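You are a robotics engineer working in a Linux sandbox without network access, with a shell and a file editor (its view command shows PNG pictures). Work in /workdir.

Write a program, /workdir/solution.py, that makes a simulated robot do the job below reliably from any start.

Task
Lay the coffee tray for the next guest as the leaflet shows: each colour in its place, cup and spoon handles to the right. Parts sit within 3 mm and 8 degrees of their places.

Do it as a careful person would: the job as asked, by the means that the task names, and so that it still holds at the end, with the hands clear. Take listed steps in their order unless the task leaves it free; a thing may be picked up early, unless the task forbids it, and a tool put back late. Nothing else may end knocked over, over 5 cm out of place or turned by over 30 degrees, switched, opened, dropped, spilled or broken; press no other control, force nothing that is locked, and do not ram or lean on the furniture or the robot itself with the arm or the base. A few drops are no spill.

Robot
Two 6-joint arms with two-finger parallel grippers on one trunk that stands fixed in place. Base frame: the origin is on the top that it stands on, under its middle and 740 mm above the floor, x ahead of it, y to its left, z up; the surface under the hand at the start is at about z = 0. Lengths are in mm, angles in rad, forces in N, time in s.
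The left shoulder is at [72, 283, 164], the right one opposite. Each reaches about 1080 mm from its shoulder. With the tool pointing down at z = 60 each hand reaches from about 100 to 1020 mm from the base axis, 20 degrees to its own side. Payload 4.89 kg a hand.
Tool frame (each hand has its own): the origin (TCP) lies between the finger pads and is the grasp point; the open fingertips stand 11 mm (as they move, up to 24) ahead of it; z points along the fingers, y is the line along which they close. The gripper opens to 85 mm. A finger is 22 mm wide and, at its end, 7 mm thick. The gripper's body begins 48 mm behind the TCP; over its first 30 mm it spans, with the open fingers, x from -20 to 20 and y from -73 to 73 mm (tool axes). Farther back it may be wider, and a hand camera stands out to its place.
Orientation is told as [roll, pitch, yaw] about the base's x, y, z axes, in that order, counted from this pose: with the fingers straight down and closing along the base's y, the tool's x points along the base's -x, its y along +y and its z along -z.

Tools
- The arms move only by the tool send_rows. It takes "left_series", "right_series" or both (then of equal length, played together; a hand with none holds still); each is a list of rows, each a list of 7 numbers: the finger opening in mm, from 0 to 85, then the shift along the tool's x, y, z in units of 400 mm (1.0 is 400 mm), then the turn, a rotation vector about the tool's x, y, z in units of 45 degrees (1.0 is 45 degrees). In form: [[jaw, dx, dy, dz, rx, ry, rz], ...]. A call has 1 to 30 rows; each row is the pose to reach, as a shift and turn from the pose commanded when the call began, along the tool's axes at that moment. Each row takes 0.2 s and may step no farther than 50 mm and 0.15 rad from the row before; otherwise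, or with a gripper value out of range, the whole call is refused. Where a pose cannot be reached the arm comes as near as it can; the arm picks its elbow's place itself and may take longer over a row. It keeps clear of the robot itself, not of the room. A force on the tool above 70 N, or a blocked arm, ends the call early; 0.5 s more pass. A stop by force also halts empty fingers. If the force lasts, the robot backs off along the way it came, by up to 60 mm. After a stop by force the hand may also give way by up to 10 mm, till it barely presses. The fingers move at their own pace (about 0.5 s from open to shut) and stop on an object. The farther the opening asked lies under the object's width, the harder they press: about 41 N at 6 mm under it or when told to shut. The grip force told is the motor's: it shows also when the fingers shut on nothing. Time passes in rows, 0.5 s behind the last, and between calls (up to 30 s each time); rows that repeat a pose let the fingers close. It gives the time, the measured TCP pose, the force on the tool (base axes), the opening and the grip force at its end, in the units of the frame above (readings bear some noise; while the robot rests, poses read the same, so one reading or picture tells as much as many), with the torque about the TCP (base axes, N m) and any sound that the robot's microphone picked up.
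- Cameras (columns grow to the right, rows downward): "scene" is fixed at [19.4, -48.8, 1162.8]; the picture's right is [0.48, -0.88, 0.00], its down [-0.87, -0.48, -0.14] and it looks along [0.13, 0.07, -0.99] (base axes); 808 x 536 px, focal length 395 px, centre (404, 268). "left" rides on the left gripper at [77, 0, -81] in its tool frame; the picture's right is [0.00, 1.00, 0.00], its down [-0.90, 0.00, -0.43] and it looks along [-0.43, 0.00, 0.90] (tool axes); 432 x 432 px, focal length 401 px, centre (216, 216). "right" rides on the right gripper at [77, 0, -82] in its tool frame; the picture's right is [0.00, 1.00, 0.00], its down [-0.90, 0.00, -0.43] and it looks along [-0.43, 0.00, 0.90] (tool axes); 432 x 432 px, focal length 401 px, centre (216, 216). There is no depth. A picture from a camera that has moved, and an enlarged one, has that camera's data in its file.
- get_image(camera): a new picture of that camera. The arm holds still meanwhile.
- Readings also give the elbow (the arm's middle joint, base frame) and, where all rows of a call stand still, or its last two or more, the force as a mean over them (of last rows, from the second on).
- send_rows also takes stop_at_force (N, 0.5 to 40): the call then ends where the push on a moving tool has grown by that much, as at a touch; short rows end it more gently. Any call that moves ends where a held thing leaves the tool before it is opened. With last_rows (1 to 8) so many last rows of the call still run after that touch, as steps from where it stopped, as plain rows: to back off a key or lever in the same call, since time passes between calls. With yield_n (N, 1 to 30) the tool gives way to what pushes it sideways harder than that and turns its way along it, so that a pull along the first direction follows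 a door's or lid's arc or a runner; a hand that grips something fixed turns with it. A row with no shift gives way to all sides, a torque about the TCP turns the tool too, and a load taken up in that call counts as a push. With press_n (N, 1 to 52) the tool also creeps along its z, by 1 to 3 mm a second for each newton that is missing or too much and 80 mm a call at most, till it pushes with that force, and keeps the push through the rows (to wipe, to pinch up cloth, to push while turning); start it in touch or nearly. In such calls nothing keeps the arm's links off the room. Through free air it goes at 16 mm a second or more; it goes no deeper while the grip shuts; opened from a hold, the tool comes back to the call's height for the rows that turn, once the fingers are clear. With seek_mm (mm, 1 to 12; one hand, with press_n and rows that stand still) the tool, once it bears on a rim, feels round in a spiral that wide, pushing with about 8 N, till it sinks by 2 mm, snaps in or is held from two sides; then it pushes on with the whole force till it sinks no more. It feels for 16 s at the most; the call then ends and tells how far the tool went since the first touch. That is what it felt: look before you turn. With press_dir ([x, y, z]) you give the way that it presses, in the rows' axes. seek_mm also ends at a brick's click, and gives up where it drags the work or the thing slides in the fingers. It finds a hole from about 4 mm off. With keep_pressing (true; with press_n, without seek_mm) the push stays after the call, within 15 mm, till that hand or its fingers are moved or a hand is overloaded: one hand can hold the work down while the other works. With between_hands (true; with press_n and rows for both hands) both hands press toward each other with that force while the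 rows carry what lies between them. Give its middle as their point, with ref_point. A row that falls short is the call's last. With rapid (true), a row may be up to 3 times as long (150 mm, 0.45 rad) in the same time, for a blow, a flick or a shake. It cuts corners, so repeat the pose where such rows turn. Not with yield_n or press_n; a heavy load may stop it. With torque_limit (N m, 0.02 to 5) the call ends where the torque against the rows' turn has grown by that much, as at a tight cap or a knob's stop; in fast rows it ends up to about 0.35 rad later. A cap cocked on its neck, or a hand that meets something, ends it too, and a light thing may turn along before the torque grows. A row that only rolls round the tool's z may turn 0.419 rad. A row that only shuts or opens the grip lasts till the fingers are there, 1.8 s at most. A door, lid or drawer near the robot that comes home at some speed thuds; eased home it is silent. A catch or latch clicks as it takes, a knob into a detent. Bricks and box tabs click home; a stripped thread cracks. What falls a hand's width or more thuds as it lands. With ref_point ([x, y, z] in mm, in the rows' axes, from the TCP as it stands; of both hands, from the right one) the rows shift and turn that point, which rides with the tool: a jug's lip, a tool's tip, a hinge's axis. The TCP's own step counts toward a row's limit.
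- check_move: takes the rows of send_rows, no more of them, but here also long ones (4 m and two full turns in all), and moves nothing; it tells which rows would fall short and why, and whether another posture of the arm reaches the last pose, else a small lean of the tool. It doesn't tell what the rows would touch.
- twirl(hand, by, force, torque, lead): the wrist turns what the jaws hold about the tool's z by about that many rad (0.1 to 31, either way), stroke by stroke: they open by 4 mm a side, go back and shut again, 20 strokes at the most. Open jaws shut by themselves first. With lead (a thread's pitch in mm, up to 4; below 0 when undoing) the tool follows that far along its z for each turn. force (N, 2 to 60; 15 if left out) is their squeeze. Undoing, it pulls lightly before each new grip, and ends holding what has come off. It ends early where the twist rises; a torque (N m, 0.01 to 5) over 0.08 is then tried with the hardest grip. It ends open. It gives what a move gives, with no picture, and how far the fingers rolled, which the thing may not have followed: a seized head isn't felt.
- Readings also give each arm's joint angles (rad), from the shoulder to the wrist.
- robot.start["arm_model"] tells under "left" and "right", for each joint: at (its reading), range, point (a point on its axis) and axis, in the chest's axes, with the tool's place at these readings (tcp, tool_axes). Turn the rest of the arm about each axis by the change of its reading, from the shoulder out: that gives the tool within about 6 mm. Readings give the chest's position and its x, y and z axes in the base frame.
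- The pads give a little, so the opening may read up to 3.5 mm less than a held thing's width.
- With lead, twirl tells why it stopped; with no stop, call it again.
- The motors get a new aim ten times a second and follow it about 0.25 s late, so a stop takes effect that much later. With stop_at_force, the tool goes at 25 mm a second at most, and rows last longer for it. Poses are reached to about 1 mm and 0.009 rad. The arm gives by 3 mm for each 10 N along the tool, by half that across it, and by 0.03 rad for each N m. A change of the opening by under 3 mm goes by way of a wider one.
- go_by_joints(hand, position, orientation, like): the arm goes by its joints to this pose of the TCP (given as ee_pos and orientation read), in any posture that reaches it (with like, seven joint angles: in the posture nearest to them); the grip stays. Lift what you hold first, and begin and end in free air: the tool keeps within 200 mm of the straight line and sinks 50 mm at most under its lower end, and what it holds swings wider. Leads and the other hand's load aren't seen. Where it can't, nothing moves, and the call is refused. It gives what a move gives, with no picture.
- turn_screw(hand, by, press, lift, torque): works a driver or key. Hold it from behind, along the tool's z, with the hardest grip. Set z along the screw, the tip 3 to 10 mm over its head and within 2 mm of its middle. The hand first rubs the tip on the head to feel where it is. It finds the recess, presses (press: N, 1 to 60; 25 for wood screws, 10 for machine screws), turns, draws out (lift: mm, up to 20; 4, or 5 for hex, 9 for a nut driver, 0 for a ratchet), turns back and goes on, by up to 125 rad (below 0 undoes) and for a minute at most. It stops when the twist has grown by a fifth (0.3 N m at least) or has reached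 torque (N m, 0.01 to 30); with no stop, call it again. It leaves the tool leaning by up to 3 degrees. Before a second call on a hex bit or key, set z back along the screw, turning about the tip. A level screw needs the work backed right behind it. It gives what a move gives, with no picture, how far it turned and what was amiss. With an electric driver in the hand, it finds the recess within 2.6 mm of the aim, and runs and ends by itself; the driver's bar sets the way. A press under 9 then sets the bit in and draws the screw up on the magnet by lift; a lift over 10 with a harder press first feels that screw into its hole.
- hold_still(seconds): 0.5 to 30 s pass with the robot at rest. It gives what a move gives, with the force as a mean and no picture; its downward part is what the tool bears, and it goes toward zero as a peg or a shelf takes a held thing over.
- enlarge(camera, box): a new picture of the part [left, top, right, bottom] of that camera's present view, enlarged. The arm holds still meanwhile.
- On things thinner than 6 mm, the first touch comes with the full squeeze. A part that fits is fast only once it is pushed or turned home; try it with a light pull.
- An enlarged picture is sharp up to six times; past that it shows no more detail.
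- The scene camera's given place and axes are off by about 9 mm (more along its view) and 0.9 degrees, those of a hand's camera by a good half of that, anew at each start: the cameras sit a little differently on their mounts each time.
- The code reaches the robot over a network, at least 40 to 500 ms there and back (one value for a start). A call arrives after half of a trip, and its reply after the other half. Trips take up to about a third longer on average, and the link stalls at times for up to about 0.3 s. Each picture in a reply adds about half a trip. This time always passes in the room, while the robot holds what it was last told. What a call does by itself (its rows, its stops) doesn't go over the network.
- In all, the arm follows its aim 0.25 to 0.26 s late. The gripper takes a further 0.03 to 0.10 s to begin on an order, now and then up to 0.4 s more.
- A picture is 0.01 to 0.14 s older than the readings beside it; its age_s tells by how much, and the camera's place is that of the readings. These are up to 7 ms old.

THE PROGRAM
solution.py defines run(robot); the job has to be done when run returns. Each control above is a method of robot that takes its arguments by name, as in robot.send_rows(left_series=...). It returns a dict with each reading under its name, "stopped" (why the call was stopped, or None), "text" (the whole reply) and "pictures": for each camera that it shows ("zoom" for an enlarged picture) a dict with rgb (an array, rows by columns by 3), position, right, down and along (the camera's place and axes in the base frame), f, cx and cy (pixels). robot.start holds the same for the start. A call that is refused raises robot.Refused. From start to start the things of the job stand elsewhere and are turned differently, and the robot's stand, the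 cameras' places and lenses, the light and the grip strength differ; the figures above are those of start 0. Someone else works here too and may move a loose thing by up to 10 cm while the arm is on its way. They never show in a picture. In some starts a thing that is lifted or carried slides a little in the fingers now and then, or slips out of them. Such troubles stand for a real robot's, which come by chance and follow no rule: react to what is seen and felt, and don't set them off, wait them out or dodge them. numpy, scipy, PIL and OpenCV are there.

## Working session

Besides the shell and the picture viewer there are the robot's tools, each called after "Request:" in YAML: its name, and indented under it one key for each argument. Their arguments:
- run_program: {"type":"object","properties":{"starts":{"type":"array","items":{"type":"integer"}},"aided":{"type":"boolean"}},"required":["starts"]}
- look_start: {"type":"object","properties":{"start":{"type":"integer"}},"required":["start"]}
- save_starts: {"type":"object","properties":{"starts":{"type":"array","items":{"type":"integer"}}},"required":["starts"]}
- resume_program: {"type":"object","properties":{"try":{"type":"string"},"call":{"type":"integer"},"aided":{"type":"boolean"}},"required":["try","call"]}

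Start 0 reads:
clock: 0.0
left_ee_pos: [551.6, 328.4, 305.1]
left_orientation: [0.0, 0.0, 0.0]
left_wrist_force: [0.3, 0.2, 0.2]
left_moment: [-0.02, -0.01, 0.0]
left_grip_width: 85.1
left_finger_force: 0.1
left_joint angles: [-0.087, -0.019, 0.0, 1.696, 1.677, 1.571, -0.087]
left_elbow: [52.2, 413.3, 588.7]
right_ee_pos: [536.7, -163.4, 332.7]
right_orientation: [0.0, 0.0, 0.0]
right_wrist_force: [-0.7, 1.0, 0.1]
right_moment: [-0.01, -0.03, -0.04]
right_grip_width: 85.2
right_finger_force: 0.1
right_joint angles: [0.243, 0.077, 0.0, 1.527, 1.604, 1.571, 0.243]
right_elbow: [87.9, -405.9, 586.4]
chest position: [0.2, -0.0, 164.0]
chest axes: [[1.0, 0.0, 0.0], [0.0, 1.0, 0.0], [0.0, 0.0, 1.0]]
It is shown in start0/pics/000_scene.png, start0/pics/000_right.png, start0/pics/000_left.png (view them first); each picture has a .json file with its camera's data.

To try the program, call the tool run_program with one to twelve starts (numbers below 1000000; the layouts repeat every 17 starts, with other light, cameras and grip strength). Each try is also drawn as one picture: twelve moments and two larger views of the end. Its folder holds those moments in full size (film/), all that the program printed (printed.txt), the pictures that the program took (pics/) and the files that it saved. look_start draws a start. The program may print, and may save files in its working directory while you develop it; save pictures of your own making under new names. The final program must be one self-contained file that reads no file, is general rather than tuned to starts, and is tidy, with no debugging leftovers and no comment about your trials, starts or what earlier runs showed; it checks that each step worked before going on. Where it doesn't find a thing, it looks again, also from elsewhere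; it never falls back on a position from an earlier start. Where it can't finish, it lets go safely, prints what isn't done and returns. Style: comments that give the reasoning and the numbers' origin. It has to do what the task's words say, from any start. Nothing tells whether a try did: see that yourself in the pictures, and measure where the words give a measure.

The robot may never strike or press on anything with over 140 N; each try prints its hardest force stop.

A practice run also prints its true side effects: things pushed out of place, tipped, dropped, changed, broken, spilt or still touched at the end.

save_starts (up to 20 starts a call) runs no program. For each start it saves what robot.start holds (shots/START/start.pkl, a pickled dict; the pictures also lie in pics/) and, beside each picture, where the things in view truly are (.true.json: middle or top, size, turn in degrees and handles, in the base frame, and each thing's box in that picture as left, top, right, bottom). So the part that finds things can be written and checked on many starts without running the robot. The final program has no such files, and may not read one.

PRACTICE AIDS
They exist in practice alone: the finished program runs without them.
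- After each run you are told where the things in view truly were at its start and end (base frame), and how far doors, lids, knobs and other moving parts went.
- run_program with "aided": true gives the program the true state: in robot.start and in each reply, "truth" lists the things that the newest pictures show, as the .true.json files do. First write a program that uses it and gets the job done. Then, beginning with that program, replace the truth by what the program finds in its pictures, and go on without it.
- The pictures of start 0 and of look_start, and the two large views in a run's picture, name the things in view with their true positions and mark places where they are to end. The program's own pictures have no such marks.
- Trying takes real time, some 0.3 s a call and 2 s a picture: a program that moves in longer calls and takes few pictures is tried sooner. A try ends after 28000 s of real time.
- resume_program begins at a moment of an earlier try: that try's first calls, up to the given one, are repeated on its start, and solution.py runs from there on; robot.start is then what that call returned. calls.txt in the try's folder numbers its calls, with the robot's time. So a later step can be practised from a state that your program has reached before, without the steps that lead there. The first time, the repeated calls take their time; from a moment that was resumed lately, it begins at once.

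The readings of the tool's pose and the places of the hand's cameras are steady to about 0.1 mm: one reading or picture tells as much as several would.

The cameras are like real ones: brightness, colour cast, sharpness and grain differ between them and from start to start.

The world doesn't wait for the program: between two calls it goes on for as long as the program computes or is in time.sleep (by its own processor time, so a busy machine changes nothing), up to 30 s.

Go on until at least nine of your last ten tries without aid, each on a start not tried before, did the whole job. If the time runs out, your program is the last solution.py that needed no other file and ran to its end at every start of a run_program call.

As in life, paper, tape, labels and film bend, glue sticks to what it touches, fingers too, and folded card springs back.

```bash
cd /workdir; ls -laR . | head -50; for f in start0/pics/*.json; do echo $f; cat $f; echo; done; nproc; python3 -V
```

```text
.:
total 16
drwxr-xr-x  4 agent agent 4096 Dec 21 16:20 .
drwxr-xr-x 22 root  root  4096 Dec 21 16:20 ..
drwxr-xr-x  2 agent agent 4096 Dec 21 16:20 pics
drwxr-xr-x  3 agent agent 4096 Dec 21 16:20 start0

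./pics:
total 8
drwxr-xr-x 2 agent agent 4096 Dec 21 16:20 .
drwxr-xr-x 4 agent agent 4096 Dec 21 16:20 ..

./start0:
total 12
drwxr-xr-x 3 agent agent 4096 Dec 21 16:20 .
drwxr-xr-x 4 agent agent 4096 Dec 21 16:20 ..
drwxr-xr-x 2 agent agent 4096 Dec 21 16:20 pics

./start0/pics:
total 1140
drwxr-xr-x 2 agent agent   4096 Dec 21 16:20 .
drwxr-xr-x 3 agent agent   4096 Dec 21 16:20 ..
-rw-r--r-- 1 agent agent    192 Jan  1  1970 000_left.json
-rw-r--r-- 1 agent agent 225699 Jan  1  1970 000_left.png
-rw-r--r-- 1 agent agent    190 Jan  1  1970 000_right.json
-rw-r--r-- 1 agent agent 203171 Jan  1  1970 000_right.png
-rw-r--r-- 1 agent agent    193 Jan  1  1970 000_scene.json
-rw-r--r-- 1 agent agent 708786 Jan  1  1970 000_scene.png
start0/pics/000_left.json
{"position": [474.8, 328.2, 385.8], "right": [0.0004, 1.0, 0.0005], "down": [0.9031, -0.0006, 0.4296], "along": [0.4296, 0.0003, -0.9031], "f": 400.9, "cx": 216.0, "cy": 216.0, "age_s": 0.024}
start0/pics/000_right.json
{"position": [459.7, -164.2, 414.2], "right": [0.0005, 1.0, 0.0009], "down": [0.903, -0.0008, 0.4297], "along": [0.4297, 0.0006, -0.903], "f": 400.9, "cx": 216.0, "cy": 216.0, "age_s": 0.04}
start0/pics/000_scene.json
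{"position": [19.4, -48.8, 1162.8], "right": [0.4821, -0.8761, 0.0], "down": [-0.867, -0.4771, -0.1438], "along": [0.126, 0.0693, -0.9896], "f": 395.1, "cx": 404.0, "cy": 268.0, "age_s": 0.052}
2
Python 3.13.15
```

View /workdir/start0/pics/000_scene.png

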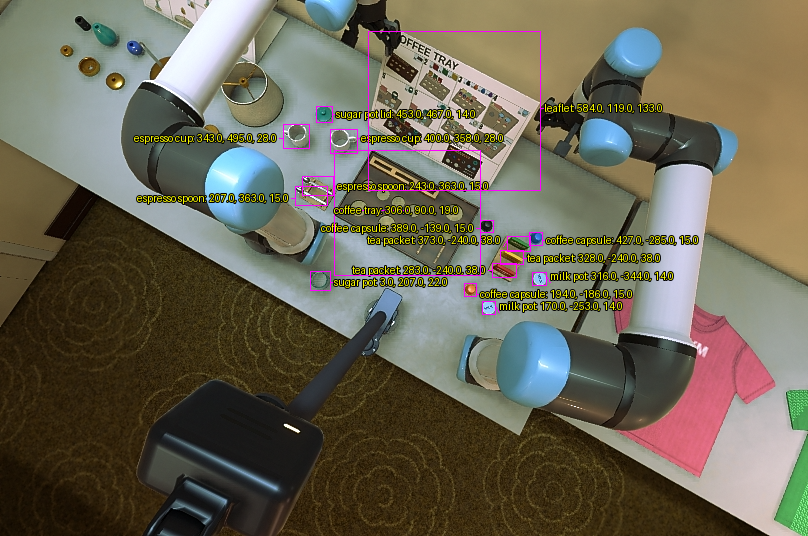

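View /workdir/start0/pics/000_right.png

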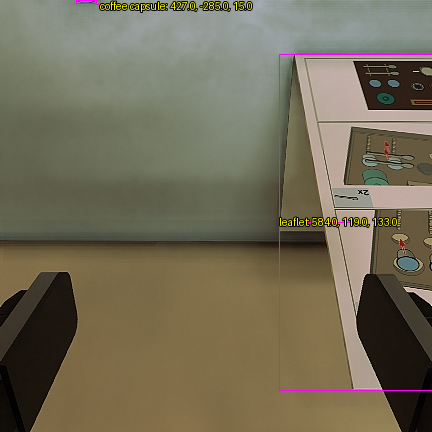

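View /workdir/start0/pics/000_left.png

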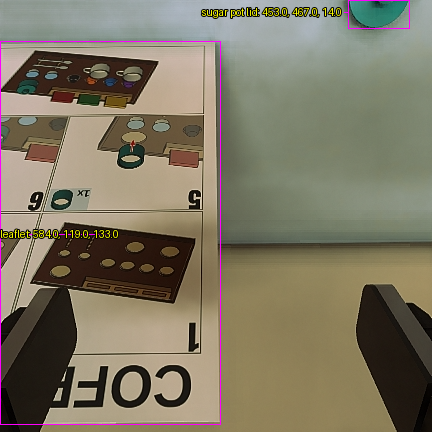

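Request:
save_starts:
  starts: [0,1,2,3,4,5,6,7,8,9,10,11,12,13,14,15,16]

```text
shots/0: start.pkl, pics/000_scene.true.json, pics/000_right.true.json, pics/000_left.true.json
shots/1: start.pkl, pics/000_scene.true.json, pics/000_right.true.json, pics/000_left.true.json
shots/2: start.pkl, pics/000_scene.true.json, pics/000_right.true.json, pics/000_left.true.json
shots/3: start.pkl, pics/000_scene.true.json, pics/000_right.true.json, pics/000_left.true.json
shots/4: start.pkl, pics/000_scene.true.json, pics/000_right.true.json, pics/000_left.true.json
shots/5: start.pkl, pics/000_scene.true.json, pics/000_right.true.json, pics/000_left.true.json
shots/6: start.pkl, pics/000_scene.true.json, pics/000_right.true.json, pics/000_left.true.json
shots/7: start.pkl, pics/000_scene.true.json, pics/000_right.true.json, pics/000_left.true.json
shots/8: start.pkl, pics/000_scene.true.json, pics/000_right.true.json, pics/000_left.true.json
shots/9: start.pkl, pics/000_scene.true.json, pics/000_right.true.json, pics/000_left.true.json
shots/10: start.pkl, pics/000_scene.true.json, pics/000_right.true.json, pics/000_left.true.json
shots/11: start.pkl, pics/000_scene.true.json, pics/000_right.true.json, pics/000_left.true.json
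shots/12: start.pkl, pics/000_scene.true.json, pics/000_right.true.json, pics/000_left.true.json
shots/13: start.pkl, pics/000_scene.true.json, pics/000_right.true.json, pics/000_left.true.json
shots/14: start.pkl, pics/000_scene.true.json, pics/000_right.true.json, pics/000_left.true.json
shots/15: start.pkl, pics/000_scene.true.json, pics/000_right.true.json, pics/000_left.true.json
shots/16: start.pkl, pics/000_scene.true.json, pics/000_right.true.json, pics/000_left.true.json
```

Request:
look_start:
  start: 1

```text
clock: 0.0
left_ee_pos: [556.1, 73.2, 342.3]
left_orientation: [0.0, 0.0, 0.0]
left_wrist_force: [-0.8, -0.4, 0.1]
left_moment: [-0.02, -0.01, -0.01]
left_grip_width: 85.0
left_finger_force: 0.1
left_joint angles: [0.386, 0.234, 0.0, 1.319, 1.553, 1.571, 0.386]
left_elbow: [146.1, 376.4, 580.2]
right_ee_pos: [627.6, -465.9, 276.2]
right_orientation: [0.0, 0.0, -0.002]
right_wrist_force: [-0.6, -0.6, 0.2]
right_moment: [-0.02, 0.0, 0.02]
right_grip_width: 85.1
right_finger_force: 0.1
right_joint angles: [-0.318, 0.159, 0.0, 1.58, 1.738, 1.571, -0.316]
right_elbow: [126.5, -435.8, 586.4]
chest position: [0.1, 0.1, 163.9]
chest axes: [[1.0, -0.0004, 0.0], [0.0004, 1.0, 0.0], [0.0, 0.0, 1.0]]
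pictures: runs/002_start1/pics/000_scene.png, runs/002_start1/pics/000_right.png, runs/002_start1/pics/000_left.png
```

```bash
cd /workdir; ls shots/0 shots/0/pics; cat shots/0/pics/000_scene.true.json; python3 -c "
import pickle
d=pickle.load(open('shots/0/start.pkl','rb'))
for k,v in d.items():
    if k=='pictures':
        for c,p in v.items(): print(c,{a:(b.shape if a=='rgb' else b) for a,b in p.items()})
    else: print(k,v)
"
```

```text
shots/0:
pics
start.pkl

shots/0/pics:
000_left.json
000_left.png
000_left.true.json
000_right.json
000_right.png
000_right.true.json
000_scene.json
000_scene.png
000_scene.true.json
{"time_s": 0.0, "things": [{"name": "tea packet", "centre": [328.0, -240.0, 38.0], "size": [56.0, 9.0, 66.0], "yaw": -90.0, "tilt": 0, "foot_top_z": [5.0, 71.0], "box": [500, 250, 523, 264]}, {"name": "tea packet", "centre": [373.0, -240.0, 38.0], "size": [56.0, 9.0, 66.0], "yaw": -90.0, "tilt": 0, "foot_top_z": [5.0, 71.0], "box": [507, 236, 530, 251]}, {"name": "tea packet", "centre": [283.0, -240.0, 38.0], "size": [56.0, 9.0, 66.0], "yaw": -90.0, "tilt": 0, "foot_top_z": [5.0, 71.0], "box": [492, 263, 516, 277]}, {"name": "coffee capsule", "centre": [427.0, -285.0, 15.0], "size": [37.0, 37.0, 29.0], "yaw": -105.0, "tilt": 0, "foot_top_z": [0.0, 29.0], "box": [529, 232, 542, 245]}, {"name": "coffee capsule", "centre": [194.0, -186.0, 15.0], "size": [37.0, 37.0, 29.0], "yaw": 5.0, "tilt": 0, "foot_top_z": [0.0, 29.0], "box": [464, 283, 476, 296]}, {"name": "coffee capsule", "centre": [389.0, -139.0, 15.0], "size": [37.0, 37.0, 29.0], "yaw": -18.0, "tilt": 0, "foot_top_z": [0.0, 29.0], "box": [480, 220, 493, 232]}, {"name": "milk pot", "centre": [170.0, -253.0, 14.0], "size": [38.0, 38.0, 28.0], "yaw": -43.0, "tilt": 0, "foot_top_z": [0.0, 29.0], "box":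 [482, 301, 495, 314]}, {"name": "milk pot", "centre": [316.0, -344.0, 14.0], "size": [38.0, 38.0, 28.0], "yaw": -136.0, "tilt": 0, "foot_top_z": [0.0, 29.0], "box": [532, 272, 546, 285]}, {"name": "sugar pot", "centre": [3.0, 207.0, 22.0], "size": [50.0, 50.0, 44.0], "yaw": -48.0, "tilt": 0, "foot_top_z": [0.0, 44.0], "box": [310, 271, 330, 290]}, {"name": "sugar pot lid", "centre": [453.0, 467.0, 14.0], "size": [51.0, 51.0, 27.0], "yaw": -20.0, "tilt": 0, "foot_top_z": [0.0, 27.0], "box": [316, 106, 332, 122]}, {"name": "espresso cup", "centre": [400.0, 358.0, 28.0], "size": [77.0, 54.0, 56.0], "yaw": -53.0, "tilt": 0, "foot_top_z": [0.0, 56.0], "box": [330, 129, 357, 153]}, {"name": "espresso cup", "centre": [343.0, 495.0, 28.0], "size": [77.0, 54.0, 56.0], "yaw": 109.0, "tilt": 0, "foot_top_z": [0.0, 56.0], "box": [283, 124, 309, 148]}, {"name": "espresso spoon", "centre": [207.0, 363.0, 15.0], "size": [106.0, 19.0, 6.0], "yaw": -90.0, "tilt": 0, "foot_top_z": [12.0, 19.0], "box": [295, 186, 327, 205]}, {"name": "espresso spoon", "centre": [243.0, 363.0, 15.0], "size": [106.0, 19.0, 6.0], "yaw": -90.0, "tilt": 0, "foot_top_z": [12.0, 19.0], "box": [302, 176, 333, 195]}, {"name": "leaflet", "centre": [584.0, 119.0, 133.0], "size": [420.0, 193.0, 265.0], "yaw": -90.0, "tilt": 0, "foot_top_z": [0.0, 265.0], "box": [368, 31, 540, 190]}, {"name": "coffee tray", "centre": [306.0, 90.0, 19.0], "size": [370.0, 230.0, 37.0], "yaw": -90.0, "tilt": 0, "foot_top_z": [0.0, 37.0], "box": [334, 150, 480, 275]}]}stopped None
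text clock: 0.0
left_ee_pos: [551.6, 328.4, 305.1]
left_orientation: [0.0, 0.0, 0.0]
left_wrist_force: [0.3, 0.2, 0.2]
left_moment: [-0.02, -0.01, 0.0]
left_grip_width: 85.1
left_finger_force: 0.1
left_joint angles: [-0.087, -0.019, 0.0, 1.696, 1.677, 1.571, -0.087]
left_elbow: [52.2, 413.3, 588.7]
right_ee_pos: [536.7, -163.4, 332.7]
right_orientation: [0.0, 0.0, 0.0]
right_wrist_force: [-0.7, 1.0, 0.1]
right_moment: [-0.01, -0.03, -0.04]
right_grip_width: 85.2
right_finger_force: 0.1
right_joint angles: [0.243, 0.077, 0.0, 1.527, 1.604, 1.571, 0.243]
right_elbow: [87.9, -405.9, 586.4]
chest position: [0.2, -0.0, 164.0]
chest axes: [[1.0, 0.0, 0.0], [0.0, 1.0, 0.0], [0.0, 0.0, 1.0]]
clock 0.0
left_ee_pos [551.6, 328.4, 305.1]
left_orientation [0.0, 0.0, 0.0]
left_wrist_force [0.3, 0.2, 0.2]
left_moment [-0.02, -0.01, 0.0]
left_grip_width 85.1
left_finger_force 0.1
left_joint angles [-0.087, -0.019, 0.0, 1.696, 1.677, 1.571, -0.087]
left_elbow [52.2, 413.3, 588.7]
right_ee_pos [536.7, -163.4, 332.7]
right_orientation [0.0, 0.0, 0.0]
right_wrist_force [-0.7, 1.0, 0.1]
right_moment [-0.01, -0.03, -0.04]
right_grip_width 85.2
right_finger_force 0.1
right_joint angles [0.243, 0.077, 0.0, 1.527, 1.604, 1.571, 0.243]
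right_elbow [87.9, -405.9, 586.4]
chest position [0.2, -0.0, 164.0]
chest axes [[1.0, 0.0, 0.0], [0.0, 1.0, 0.0], [0.0, 0.0, 1.0]]
scene {'position': array([  19.4,  -48.8, 1162.8]), 'right': array([ 0.4821, -0.8761,  0.    ]), 'down': array([-0.867 , -0.4771, -0.1438]), 'along': array([ 0.126 ,  0.0693, -0.9896]), 'f': 395.1, 'cx': 404.0, 'cy': 268.0, 'age_s': 0.052, 'rgb': (536, 808, 3)}
right {'position': array([ 459.7, -164.2,  414.2]), 'right': array([5.e-04, 1.e+00, 9.e-04]), 'down': array([ 9.030e-01, -8.000e-04,  4.297e-01]), 'along': array([ 4.297e-01,  6.000e-04, -9.030e-01]), 'f': 400.9, 'cx': 216.0, 'cy': 216.0, 'age_s': 0.04, 'rgb': (432, 432, 3)}
left {'position': array([474.8, 328.2, 385.8]), 'right': array([4.e-04, 1.e+00, 5.e-04]), 'down': array([ 9.031e-01, -6.000e-04,  4.296e-01]), 'along': array([ 4.296e-01,  3.000e-04, -9.031e-01]), 'f': 400.9, 'cx': 216.0, 'cy': 216.0, 'age_s': 0.024, 'rgb': (432, 432, 3)}
arm_model {'left': {'at': [-0.08744, -0.01902, 0.0, 1.69646, 1.67744, 1.5708, -0.08727], 'range': [[-2.96706, 2.96706], [-1.65806, 1.95477], [0.0, 0.0], [0.03491, 2.86234], [-1.15192, 4.76475], [-2.96706, 2.96706], [-3.05433, 3.05433]], 'point': [[60.0, 420.0, 0.0], [72.0, 282.5, 0.0], [72.0, 282.5, 0.0], [52.5, 412.3, 425.0], [440.8, 446.3, 383.2], [451.9, 319.8, 383.2], [551.5, 328.6, 283.2]], 'axis': [[0.0, 0.0, -1.0], [-0.0873, 0.9962, 0.0], [0.0, 0.0, 0.0], [-0.0873, 0.9962, 0.0], [0.0873, -0.9962, 0.0], [0.9962, 0.0873, 0.0001], [-0.0001, 0.0001, 1.0]], 'slides': [False, False, False, False, False, False, False], 'tcp': [551.5, 328.5, 141.2], 'tool_axes': [[-1.0, -0.0001, -0.0001], [-0.0001, 1.0, -0.0001], [0.0001, -0.0001, -1.0]]}, 'right': {'at': [0.2433, 0.07679, 0.0, 1.52681, 1.60378, 1.5708, 0.2433], 'range': [[-2.96706, 2.96706], [-1.65806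, 1.95477], [0.0, 0.0], [0.03491, 2.86234], [-1.15192, 4.76475], [-2.96706, 2.96706], [-3.05433, 3.05433]], 'point': [[60.0, -420.0, 0.0], [26.8, -286.1, 0.0], [26.8, -286.1, 0.0], [90.0, -405.3, 423.8], [470.2, -310.9, 410.9], [439.6, -187.7, 410.9], [536.7, -163.6, 310.9]], 'axis': [[0.0, 0.0, 1.0], [-0.2409, 0.9705, 0.0], [0.0, 0.0, 0.0], [-0.2409, 0.9705, 0.0], [0.2409, -0.9705, 0.0], [-0.9705, -0.2409, 0.0], [0.0, 0.0, -1.0]], 'slides': [False, False, False, False, False, False, False], 'tcp': [536.7, -163.6, 168.8], 'tool_axes': [[-1.0, 0.0, 0.0], [0.0, 1.0, 0.0], [0.0, 0.0, -1.0]]}}
```

View /workdir/runs/002_start1/pics/000_scene.png

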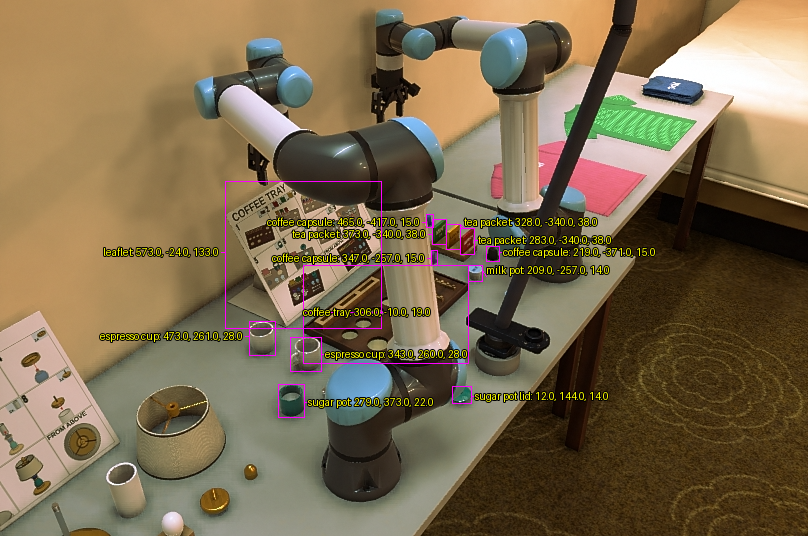

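```bash
cd /workdir; cat > mont.py <<'E'
import sys
from PIL import Image, ImageDraw
def mont(files,out,cols,w=None,labels=None):
    ims=[Image.open(f).convert('RGB') if isinstance(f,str) else Image.fromarray(f) for f in files]
    if w: ims=[i.resize((w,int(i.height*w/i.width)),Image.LANCZOS) for i in ims]
    W=max(i.width for i in ims);H=max(i.height for i in ims)
    rows=(len(ims)+cols-1)//cols
    m=Image.new('RGB',(W*cols,H*rows))
    for k,i in enumerate(ims):
        m.paste(i,((k%cols)*W,(k//cols)*H))
        if labels: ImageDraw.Draw(m).text(((k%cols)*W+3,(k//cols)*H+3),str(labels[k]),fill=(255,255,0))
    m.save(out)
if __name__=='__main__':
    mont(sys.argv[4:],sys.argv[1],int(sys.argv[2]),int(sys.argv[3]) or None,[f.split('/')[-1] for f in sys.argv[4:]])
E
mkdir -p v; python3 -c "
from mont import mont
mont([f'shots/{i}/pics/000_scene.png' for i in range(0,9)],'v/m1.png',3,660,list(range(9)))
mont([f'shots/{i}/pics/000_scene.png' for i in range(9,17)],'v/m2.png',3,660,list(range(9,17)))
"
python3 -c "
import pickle,json,glob
for s in range(17):
    d=pickle.load(open(f'shots/{s}/start.pkl','rb'))
    p=d['pictures']
    print('==',s,'scene',p['scene']['position'],p['scene']['f'],p['scene']['rgb'].shape,'hand f',p['left']['f'],p['right']['f'],p['left']['rgb'].shape,d['left_ee_pos'],d['right_ee_pos'],d['arm_model']['left']['point'][0],d['chest position'])
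    T={}
    for f in glob.glob(f'shots/{s}/pics/*.true.json'):
        for t in json.load(open(f))['things']: T[(t['name'],tuple(t['centre']))]=t
    print('; '.join(f\"{k[0].split()[-1]} {int(k[1][0])},{int(k[1][1])} {int(t['yaw'])}\" for k,t in sorted(T.items())))
"
```

```text
== 0 scene [  19.4  -48.8 1162.8] 395.1 (536, 808, 3) hand f 400.9 400.9 (432, 432, 3) [551.6, 328.4, 305.1] [536.7, -163.4, 332.7] [60.0, 420.0, 0.0] [0.2, -0.0, 164.0]
capsule 194,-186 5; capsule 389,-139 -18; capsule 427,-285 -105; tray 306,90 -90; cup 343,495 109; cup 400,358 -53; spoon 207,363 -90; spoon 243,363 -90; leaflet 584,119 -90; pot 170,-253 -43; pot 316,-344 -136; pot 3,207 -48; lid 453,467 -20; packet 283,-240 -90; packet 328,-240 -90; packet 373,-240 -90
== 1 scene [-558.8 1168.  1111.4] 736.3 (536, 808, 3) hand f 400.9 400.9 (432, 432, 3) [556.1, 73.2, 342.3] [627.6, -465.9, 276.2] [60.0, 420.0, 0.0] [0.1, 0.1, 163.9]
capsule 219,-371 -98; capsule 347,-257 -38; capsule 465,-417 7; tray 306,-10 -90; cup 343,260 77; cup 473,261 -30; leaflet 573,-24 -88; pot 209,-257 -86; pot 279,373 167; lid 12,144 40; packet 283,-340 -90; packet 328,-340 -90; packet 373,-340 -90
== 2 scene [-1231.5 -1939.8  1560.9] 736.3 (536, 808, 3) hand f 400.9 400.9 (432, 432, 3) [532.3, 177.1, 292.2] [653.5, -282.1, 271.9] [60.0, 420.0, 0.0] [0.0, 0.1, 164.1]
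capsule 92,-209 -143; capsule 165,100 -138; capsule 419,-428 133; capsule 573,-304 -171; tray 356,40 -90; cup 363,282 -86; cup 400,417 -123; spoon 257,313 -90; spoon 293,313 -90; leaflet 629,-14 -88; pot 285,-364 129; pot 75,299 38; lid 263,449 -103; packet 333,-290 -90; packet 378,-290 -90; packet 423,-290 -90
== 3 scene [ 104.6 -562.1  881.7] 561.9 (536, 808, 3) hand f 400.9 400.9 (432, 432, 3) [533.1, 174.4, 325.8] [505.5, -243.5, 315.0] [60.0, 420.0, 0.0] [-0.2, -0.0, 164.1]
capsule 236,-226 -161; capsule 521,-302 -22; capsule 532,-224 125; tray 356,40 -90; cup 369,354 77; cup 460,469 129; spoon 257,313 -90; spoon 293,313 -90; leaflet 626,42 -90; pot 235,-340 134; pot 490,-406 -155; pot 574,305 -6; lid 478,370 -106; packet 333,-290 -90; packet 378,-290 -90; packet 423,-290 -90
== 4 scene [  56.7 -198.1 1135. ] 478.0 (536, 808, 3) hand f 400.9 400.9 (432, 432, 3) [655.0, 310.5, 244.0] [504.0, -246.3, 302.3] [60.0, 420.0, 0.0] [-0.1, -0.0, 164.1]
capsule 79,-23 87; capsule 196,-312 18; capsule 342,-488 -27; capsule 518,-348 32; cup 280,395 -45; cup 441,250 -82; spoon 257,263 -90; spoon 293,263 -90; leaflet 604,9 -86; pot 134,-226 133; pot 286,-259 -98; pot 552,282 -5; lid 394,343 -11; packet 333,-340 -90; packet 378,-340 -90; packet 423,-340 -90
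== 5 scene [  25.8 -754.2  677.4] 735.1 (536, 808, 3) hand f 400.9 400.9 (432, 432, 3) [613.8, 169.7, 303.6] [508.8, -235.9, 316.5] [60.0, 420.0, 0.0] [0.2, 0.2, 163.8]
capsule 137,-307 -89; capsule 139,-90 168; capsule 154,-156 84; capsule 419,-212 -19; cup 368,449 -108; cup 434,338 -95; spoon 257,313 -90; spoon 293,313 -90; leaflet 602,-23 -85; pot 195,-254 -164; pot 414,-414 -176; pot 147,149 -96; lid 512,274 -20; packet 333,-290 -90; packet 378,-290 -90; packet 423,-290 -90
== 6 scene [  46.6   18.7 1104.4] 677.2 (536, 808, 3) hand f 400.9 400.9 (432, 432, 3) [542.9, 141.7, 313.9] [489.0, -275.1, 282.1] [60.0, 420.0, 0.0] [-0.1, -0.1, 163.9]
capsule 134,31 -110; capsule 213,-231 -139; capsule 309,-429 147; capsule 385,-200 -34; cup 321,330 26; cup 358,452 -105; spoon 207,313 -90; spoon 243,313 -90; leaflet 580,46 -90; pot -8,-160 101; pot 581,-216 -65; pot 428,286 -110; lid 556,364 -155; packet 283,-290 -90; packet 328,-290 -90; packet 373,-290 -90
== 7 scene [-267.3  954.8 1576.6] 736.3 (536, 808, 3) hand f 400.9 400.9 (432, 432, 3) [599.9, 201.6, 291.5] [606.6, -251.7, 346.4] [60.0, 420.0, 0.0] [-0.1, -0.1, 163.9]
capsule 92,-162 -157; capsule 179,-119 27; capsule 444,-199 -79; capsule 522,-304 85; cup 399,322 57; cup 525,454 -160; spoon 257,313 -90; spoon 293,313 -90; leaflet 610,113 -92; pot 103,-250 -39; pot 435,-394 -68; pot 185,200 5; lid 238,427 -6; packet 333,-290 -90; packet 378,-290 -90; packet 423,-290 -90
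== 8 scene [  54.5 -193.3 1114.7] 599.9 (536, 808, 3) hand f 400.9 400.9 (432, 432, 3) [573.7, 215.4, 291.1] [516.6, -218.6, 318.1] [60.0, 420.0, 0.0] [0.0, 0.1, 163.9]
capsule 81,-223 38; capsule 238,-360 -116; capsule 264,-243 -34; capsule 519,-211 68; cup 379,404 97; cup 533,490 1; spoon 257,363 -90; spoon 293,363 -90; leaflet 629,52 -90; pot 166,-78 22; pot 239,-171 -148; pot 475,355 -70; lid 295,489 172; packet 333,-240 -90; packet 378,-240 -90; packet 423,-240 -90
== 9 scene [ -671.7 -1569.5   427. ] 736.3 (536, 808, 3) hand f 400.9 400.9 (432, 432, 3) [385.5, -47.1, 318.1] [349.2, -902.3, 328.8] [60.0, 420.0, 0.0] [-0.2, 0.0, 163.9]
capsule 245,-1016 65; capsule 322,-955 -126; capsule 463,-925 43; capsule 466,-815 -25; cup 272,-117 -100; cup 330,-265 -88; shade 388,75 -90; pot 59,-849 112; pot 59,-609 112; tube 348,225 -90; finial 223,50 -90; pot 69,-228 51; lid 565,-170 20; packet 283,-840 -90; packet 328,-840 -90; packet 373,-840 -90
== 10 scene [ -533.3 -1733.1  1494.3] 736.3 (536, 808, 3) hand f 400.9 400.9 (432, 432, 3) [588.6, 213.3, 313.2] [641.1, -405.6, 263.7] [60.0, 420.0, 0.0] [-0.2, 0.0, 164.0]
capsule 10,-213 18; capsule 215,-394 -17; capsule 456,-456 -152; capsule 496,-372 106; cup 325,354 -64; cup 326,233 -88; spoon 207,263 -90; spoon 243,263 -90; leaflet 551,38 -85; pot 435,-247 -14; pot 535,-282 -84; pot 214,429 -111; lid 570,367 -107; packet 283,-340 -90; packet 328,-340 -90; packet 373,-340 -90
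== 11 scene [-156.1  417.1 1459.5] 736.3 (536, 808, 3) hand f 400.9 400.9 (432, 432, 3) [544.5, 135.5, 275.0] [564.7, -247.8, 266.5] [60.0, 420.0, 0.0] [0.0, -0.2, 164.0]
capsule 121,-95 -90; capsule 122,-253 -98; capsule 266,-428 -60; capsule 491,-406 118; tray 356,40 -90; cup 435,454 145; leaflet 601,43 -93; pot 182,-129 -102; pot 493,-257 41; pot 524,331 -140; lid 542,446 19; packet 333,-290 -90; packet 378,-290 -90; packet 423,-290 -90
== 12 scene [-248.1 -687.8  706.8] 605.3 (536, 808, 3) hand f 400.9 400.9 (432, 432, 3) [642.0, 81.7, 260.0] [505.3, -421.0, 326.9] [60.0, 420.0, 0.0] [-0.0, 0.1, 163.9]
capsule 178,-529 -148; capsule 512,-470 101; capsule 521,-407 -95; tray 356,-60 -90; cup 234,367 148; spoon 257,213 -90; spoon 293,213 -90; leaflet 614,-126 -90; pot 130,-42 11; pot 304,-499 -115; pot 153,253 -47; lid 551,261 -136; packet 333,-390 -90; packet 378,-390 -90; packet 423,-390 -90
== 13 scene [-106.2 -868.5  753.9] 595.2 (536, 808, 3) hand f 400.9 400.9 (432, 432, 3) [472.2, -47.9, 269.1] [556.1, -543.3, 270.3] [60.0, 420.0, 0.0] [-0.0, -0.1, 163.9]
capsule 262,-319 -139; capsule 393,-481 84; capsule 444,-311 -68; capsule 561,-449 -166; tray 356,-60 -90; cup 298,384 -177; spoon 257,213 -90; leaflet 621,-75 -91; pot 538,-369 -71; pot 88,101 -49; lid 489,270 37; packet 333,-390 -90; packet 378,-390 -90; packet 423,-390 -90
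== 14 scene [-428.6 -857.7 1543.4] 736.3 (536, 808, 3) hand f 400.9 400.9 (432, 432, 3) [479.9, 290.6, 324.9] [546.5, -126.6, 278.8] [60.0, 420.0, 0.0] [-0.2, 0.1, 164.0]
capsule 163,-47 77; capsule 451,-200 106; tray 356,40 -90; cup 361,303 -94; cup 545,461 144; spoon 257,313 -90; spoon 293,313 -90; shade 438,625 -90; leaflet 594,42 -91; pot 93,-90 -4; pot 177,-200 133; pot 434,308 -91; lid 579,321 -95; packet 333,-290 -90; packet 378,-290 -90; packet 423,-290 -90
== 15 scene [-94.3   9.8 830.6] 354.4 (536, 808, 3) hand f 400.9 400.9 (432, 432, 3) [530.9, 181.3, 259.3] [496.6, -261.0, 257.3] [60.0, 420.0, 0.0] [-0.1, 0.1, 164.1]
capsule 161,-261 -18; capsule 377,-425 -29; capsule 401,-320 -90; capsule 462,-252 56; tray 256,40 -90; cup 203,438 61; cup 311,304 -114; spoon 157,313 -90; spoon 193,313 -90; leaflet 508,26 -92; pot 71,-210 -125; pot 445,381 163; packet 233,-290 -90; packet 278,-290 -90; packet 323,-290 -90
== 16 scene [ 59.9 802.6 681.9] 655.6 (536, 808, 3) hand f 400.9 400.9 (432, 432, 3) [613.7, 253.4, 276.6] [611.4, -409.8, 262.4] [60.0, 420.0, 0.0] [-0.1, -0.0, 164.0]
capsule 244,-258 38; capsule 528,-348 94; cup 392,376 -56; cup 394,253 86; spoon 257,263 -90; spoon 293,263 -90; shade 438,575 -90; leaflet 592,26 -92; pot 236,-429 97; pot 391,-471 -93; pot 161,155 85; lid 528,342 -156; packet 333,-340 -90; packet 378,-340 -90; packet 423,-340 -90
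```

View /workdir/v/m1.png

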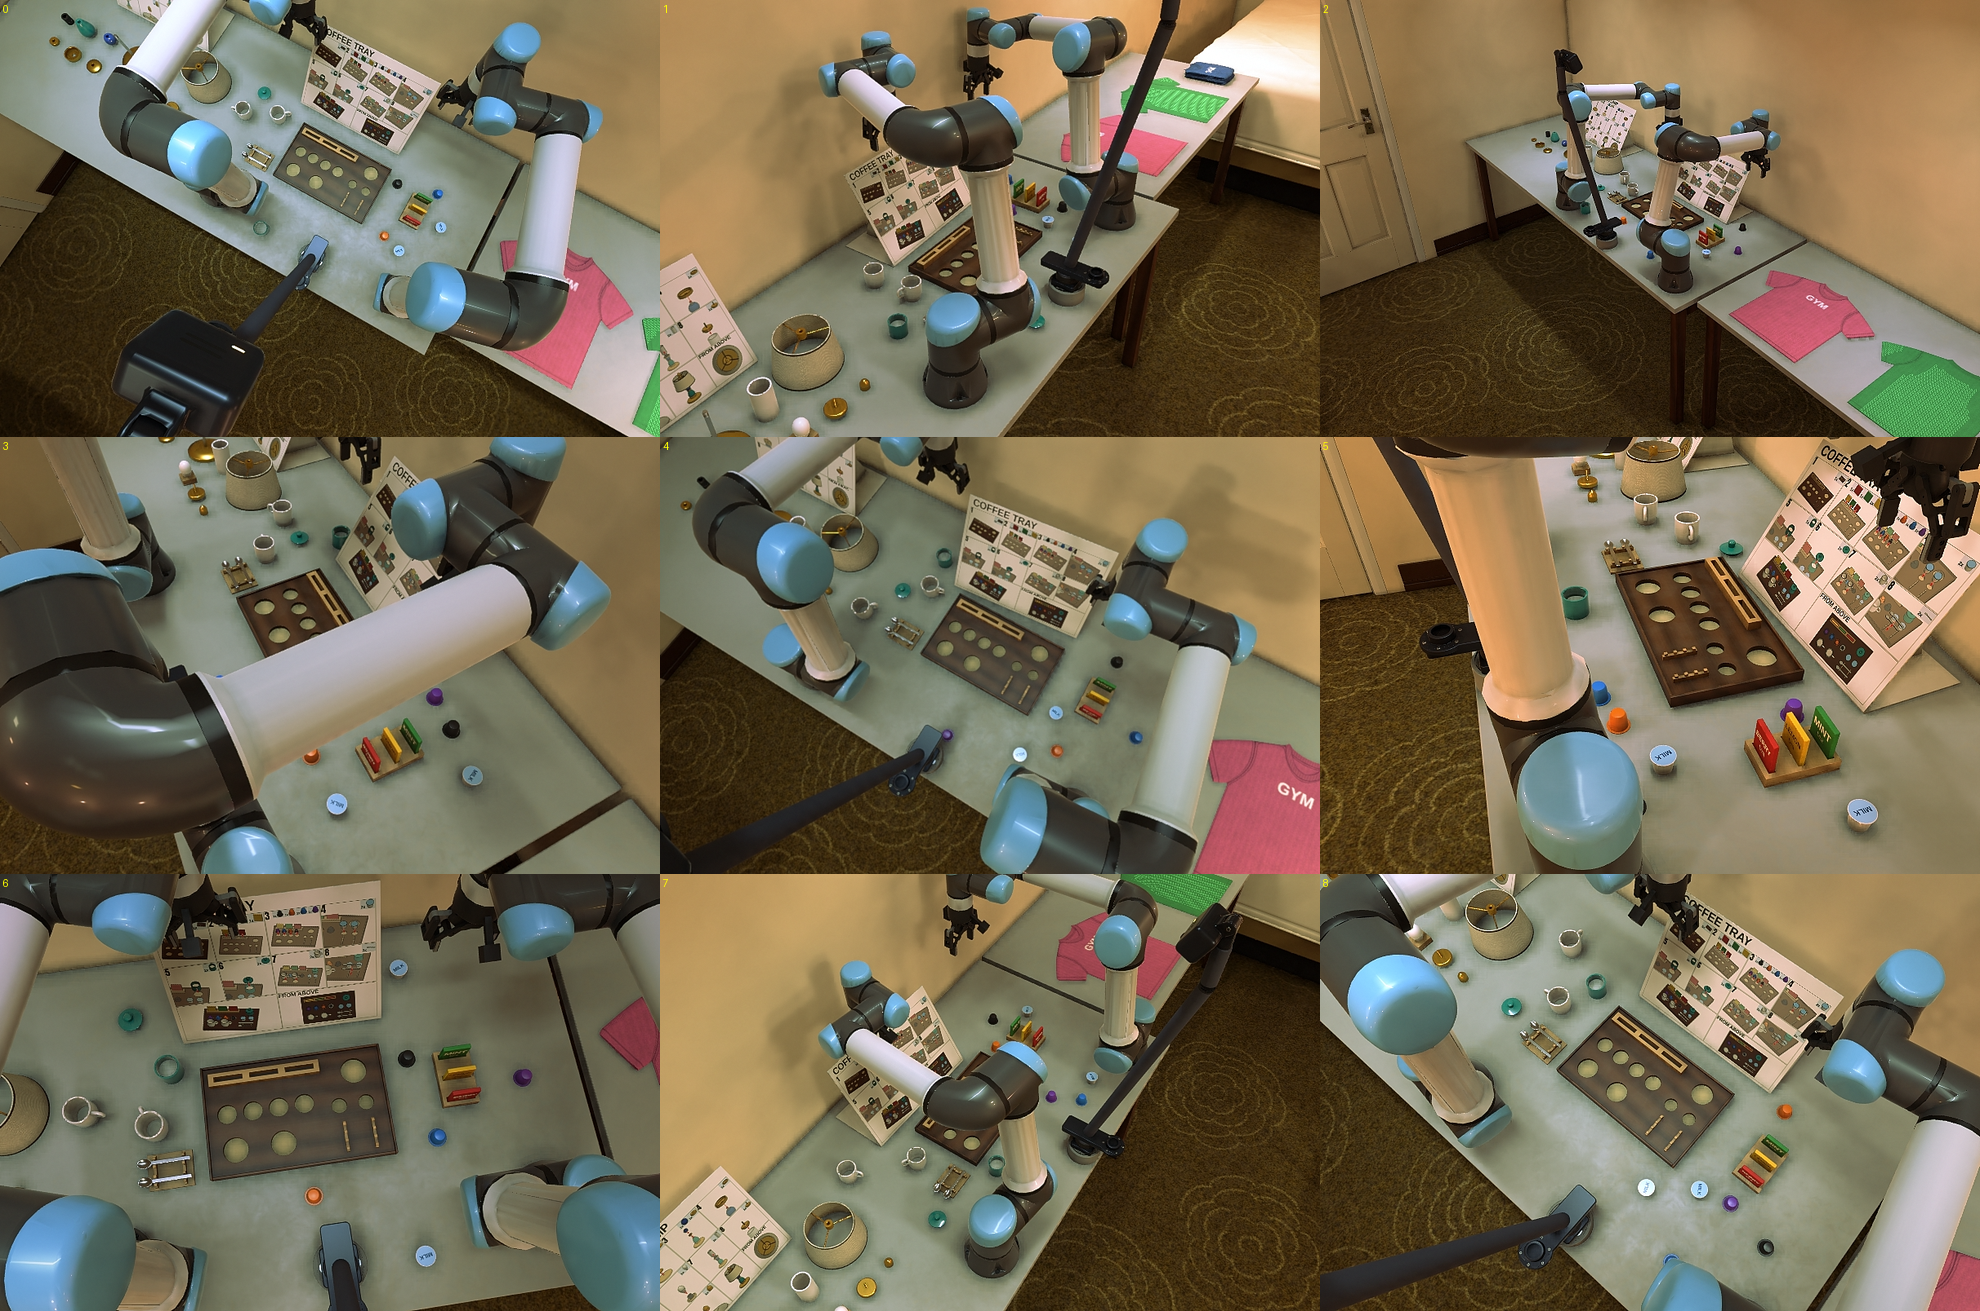

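View /workdir/v/m2.png

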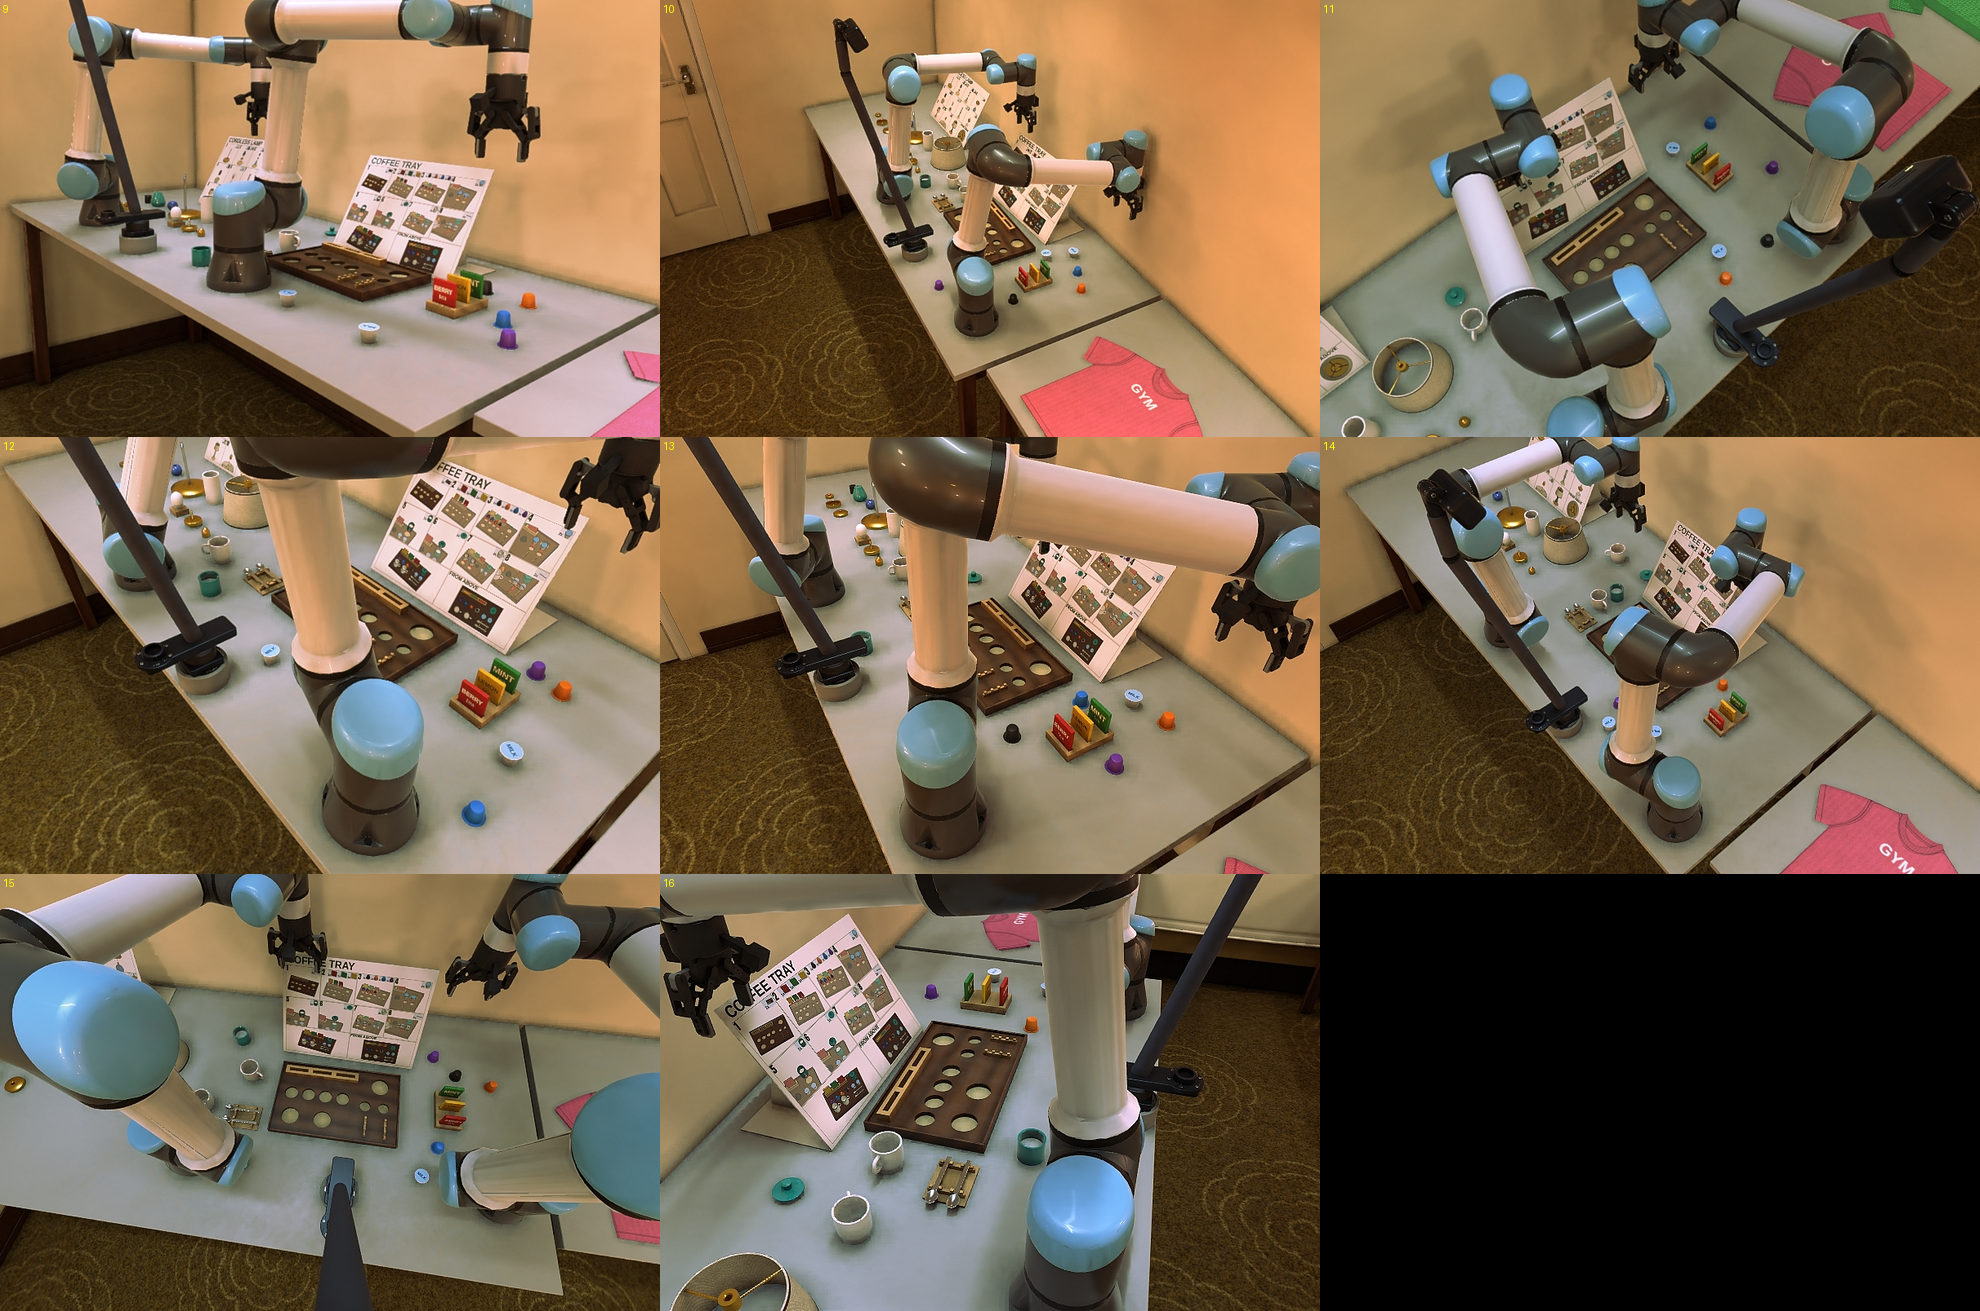

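```bash
cd /workdir; cat > solution.py <<'E'
import numpy as np, time, pickle
from scipy.spatial.transform import Rotation as Rot
R0=np.diag([-1.,1,-1])
def rot(rpy): return Rot.from_euler('xyz',rpy).as_matrix()@R0
def run(robot):
    st={'r':robot.start}
    def pose(h): return np.array(st['r'][h+'_ee_pos']),rot(st['r'][h+'_orientation'])
    def move(h,p,R,jaw=85):
        p0,Ra=pose(h)
        d=Ra.T@(np.array(p)-p0); w=Rot.from_matrix(Ra.T@R).as_rotvec()
        n=int(max(np.ceil(np.linalg.norm(d)/45),np.ceil(np.linalg.norm(w)/0.14),1))
        rows=[[jaw,*(d*k/n/400),*(w*k/n/(np.pi/4))] for k in range(1,n+1)]
        t=time.time()
        r=robot.send_rows(**{h+'_series':rows}); st['r']=r
        print('move',h,p,n,time.time()-t,list(r['pictures']),r['text'])
    T={t['name']:t for t in robot.start['truth']} if isinstance(robot.start['truth'],list) else robot.start['truth']
    print(robot.start['truth'])
    b=T['leaflet']['box']
    r=robot.enlarge(camera='scene',box=[200,0,470,210]); print(r.keys(), r['text'], {k:v for k,v in r['pictures']['zoom'].items() if k!='rgb'}, r['pictures']['zoom']['rgb'].shape)
    r=robot.enlarge(camera='scene',box=[230,200,500,380])
    move('right',[450,-275,380],rot([0,0,0]))
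    move('left',[380,140,380],rot([0,0,0]))
    move('left',[400,46,200],rot([0,-0.5,0]))
    r=robot.get_image(camera='left'); print(r.keys(), r['text'])
    for box in ([0,0,216,216],[216,0,432,216],[108,108,324,324]):
        robot.enlarge(camera='left',box=box)
    move('left',[330,46,330],rot([0,0.44,0]))
    r=robot.get_image(camera='left')
    robot.enlarge(camera='left',box=[0,0,432,432])
E
```

```text
(no output)
```

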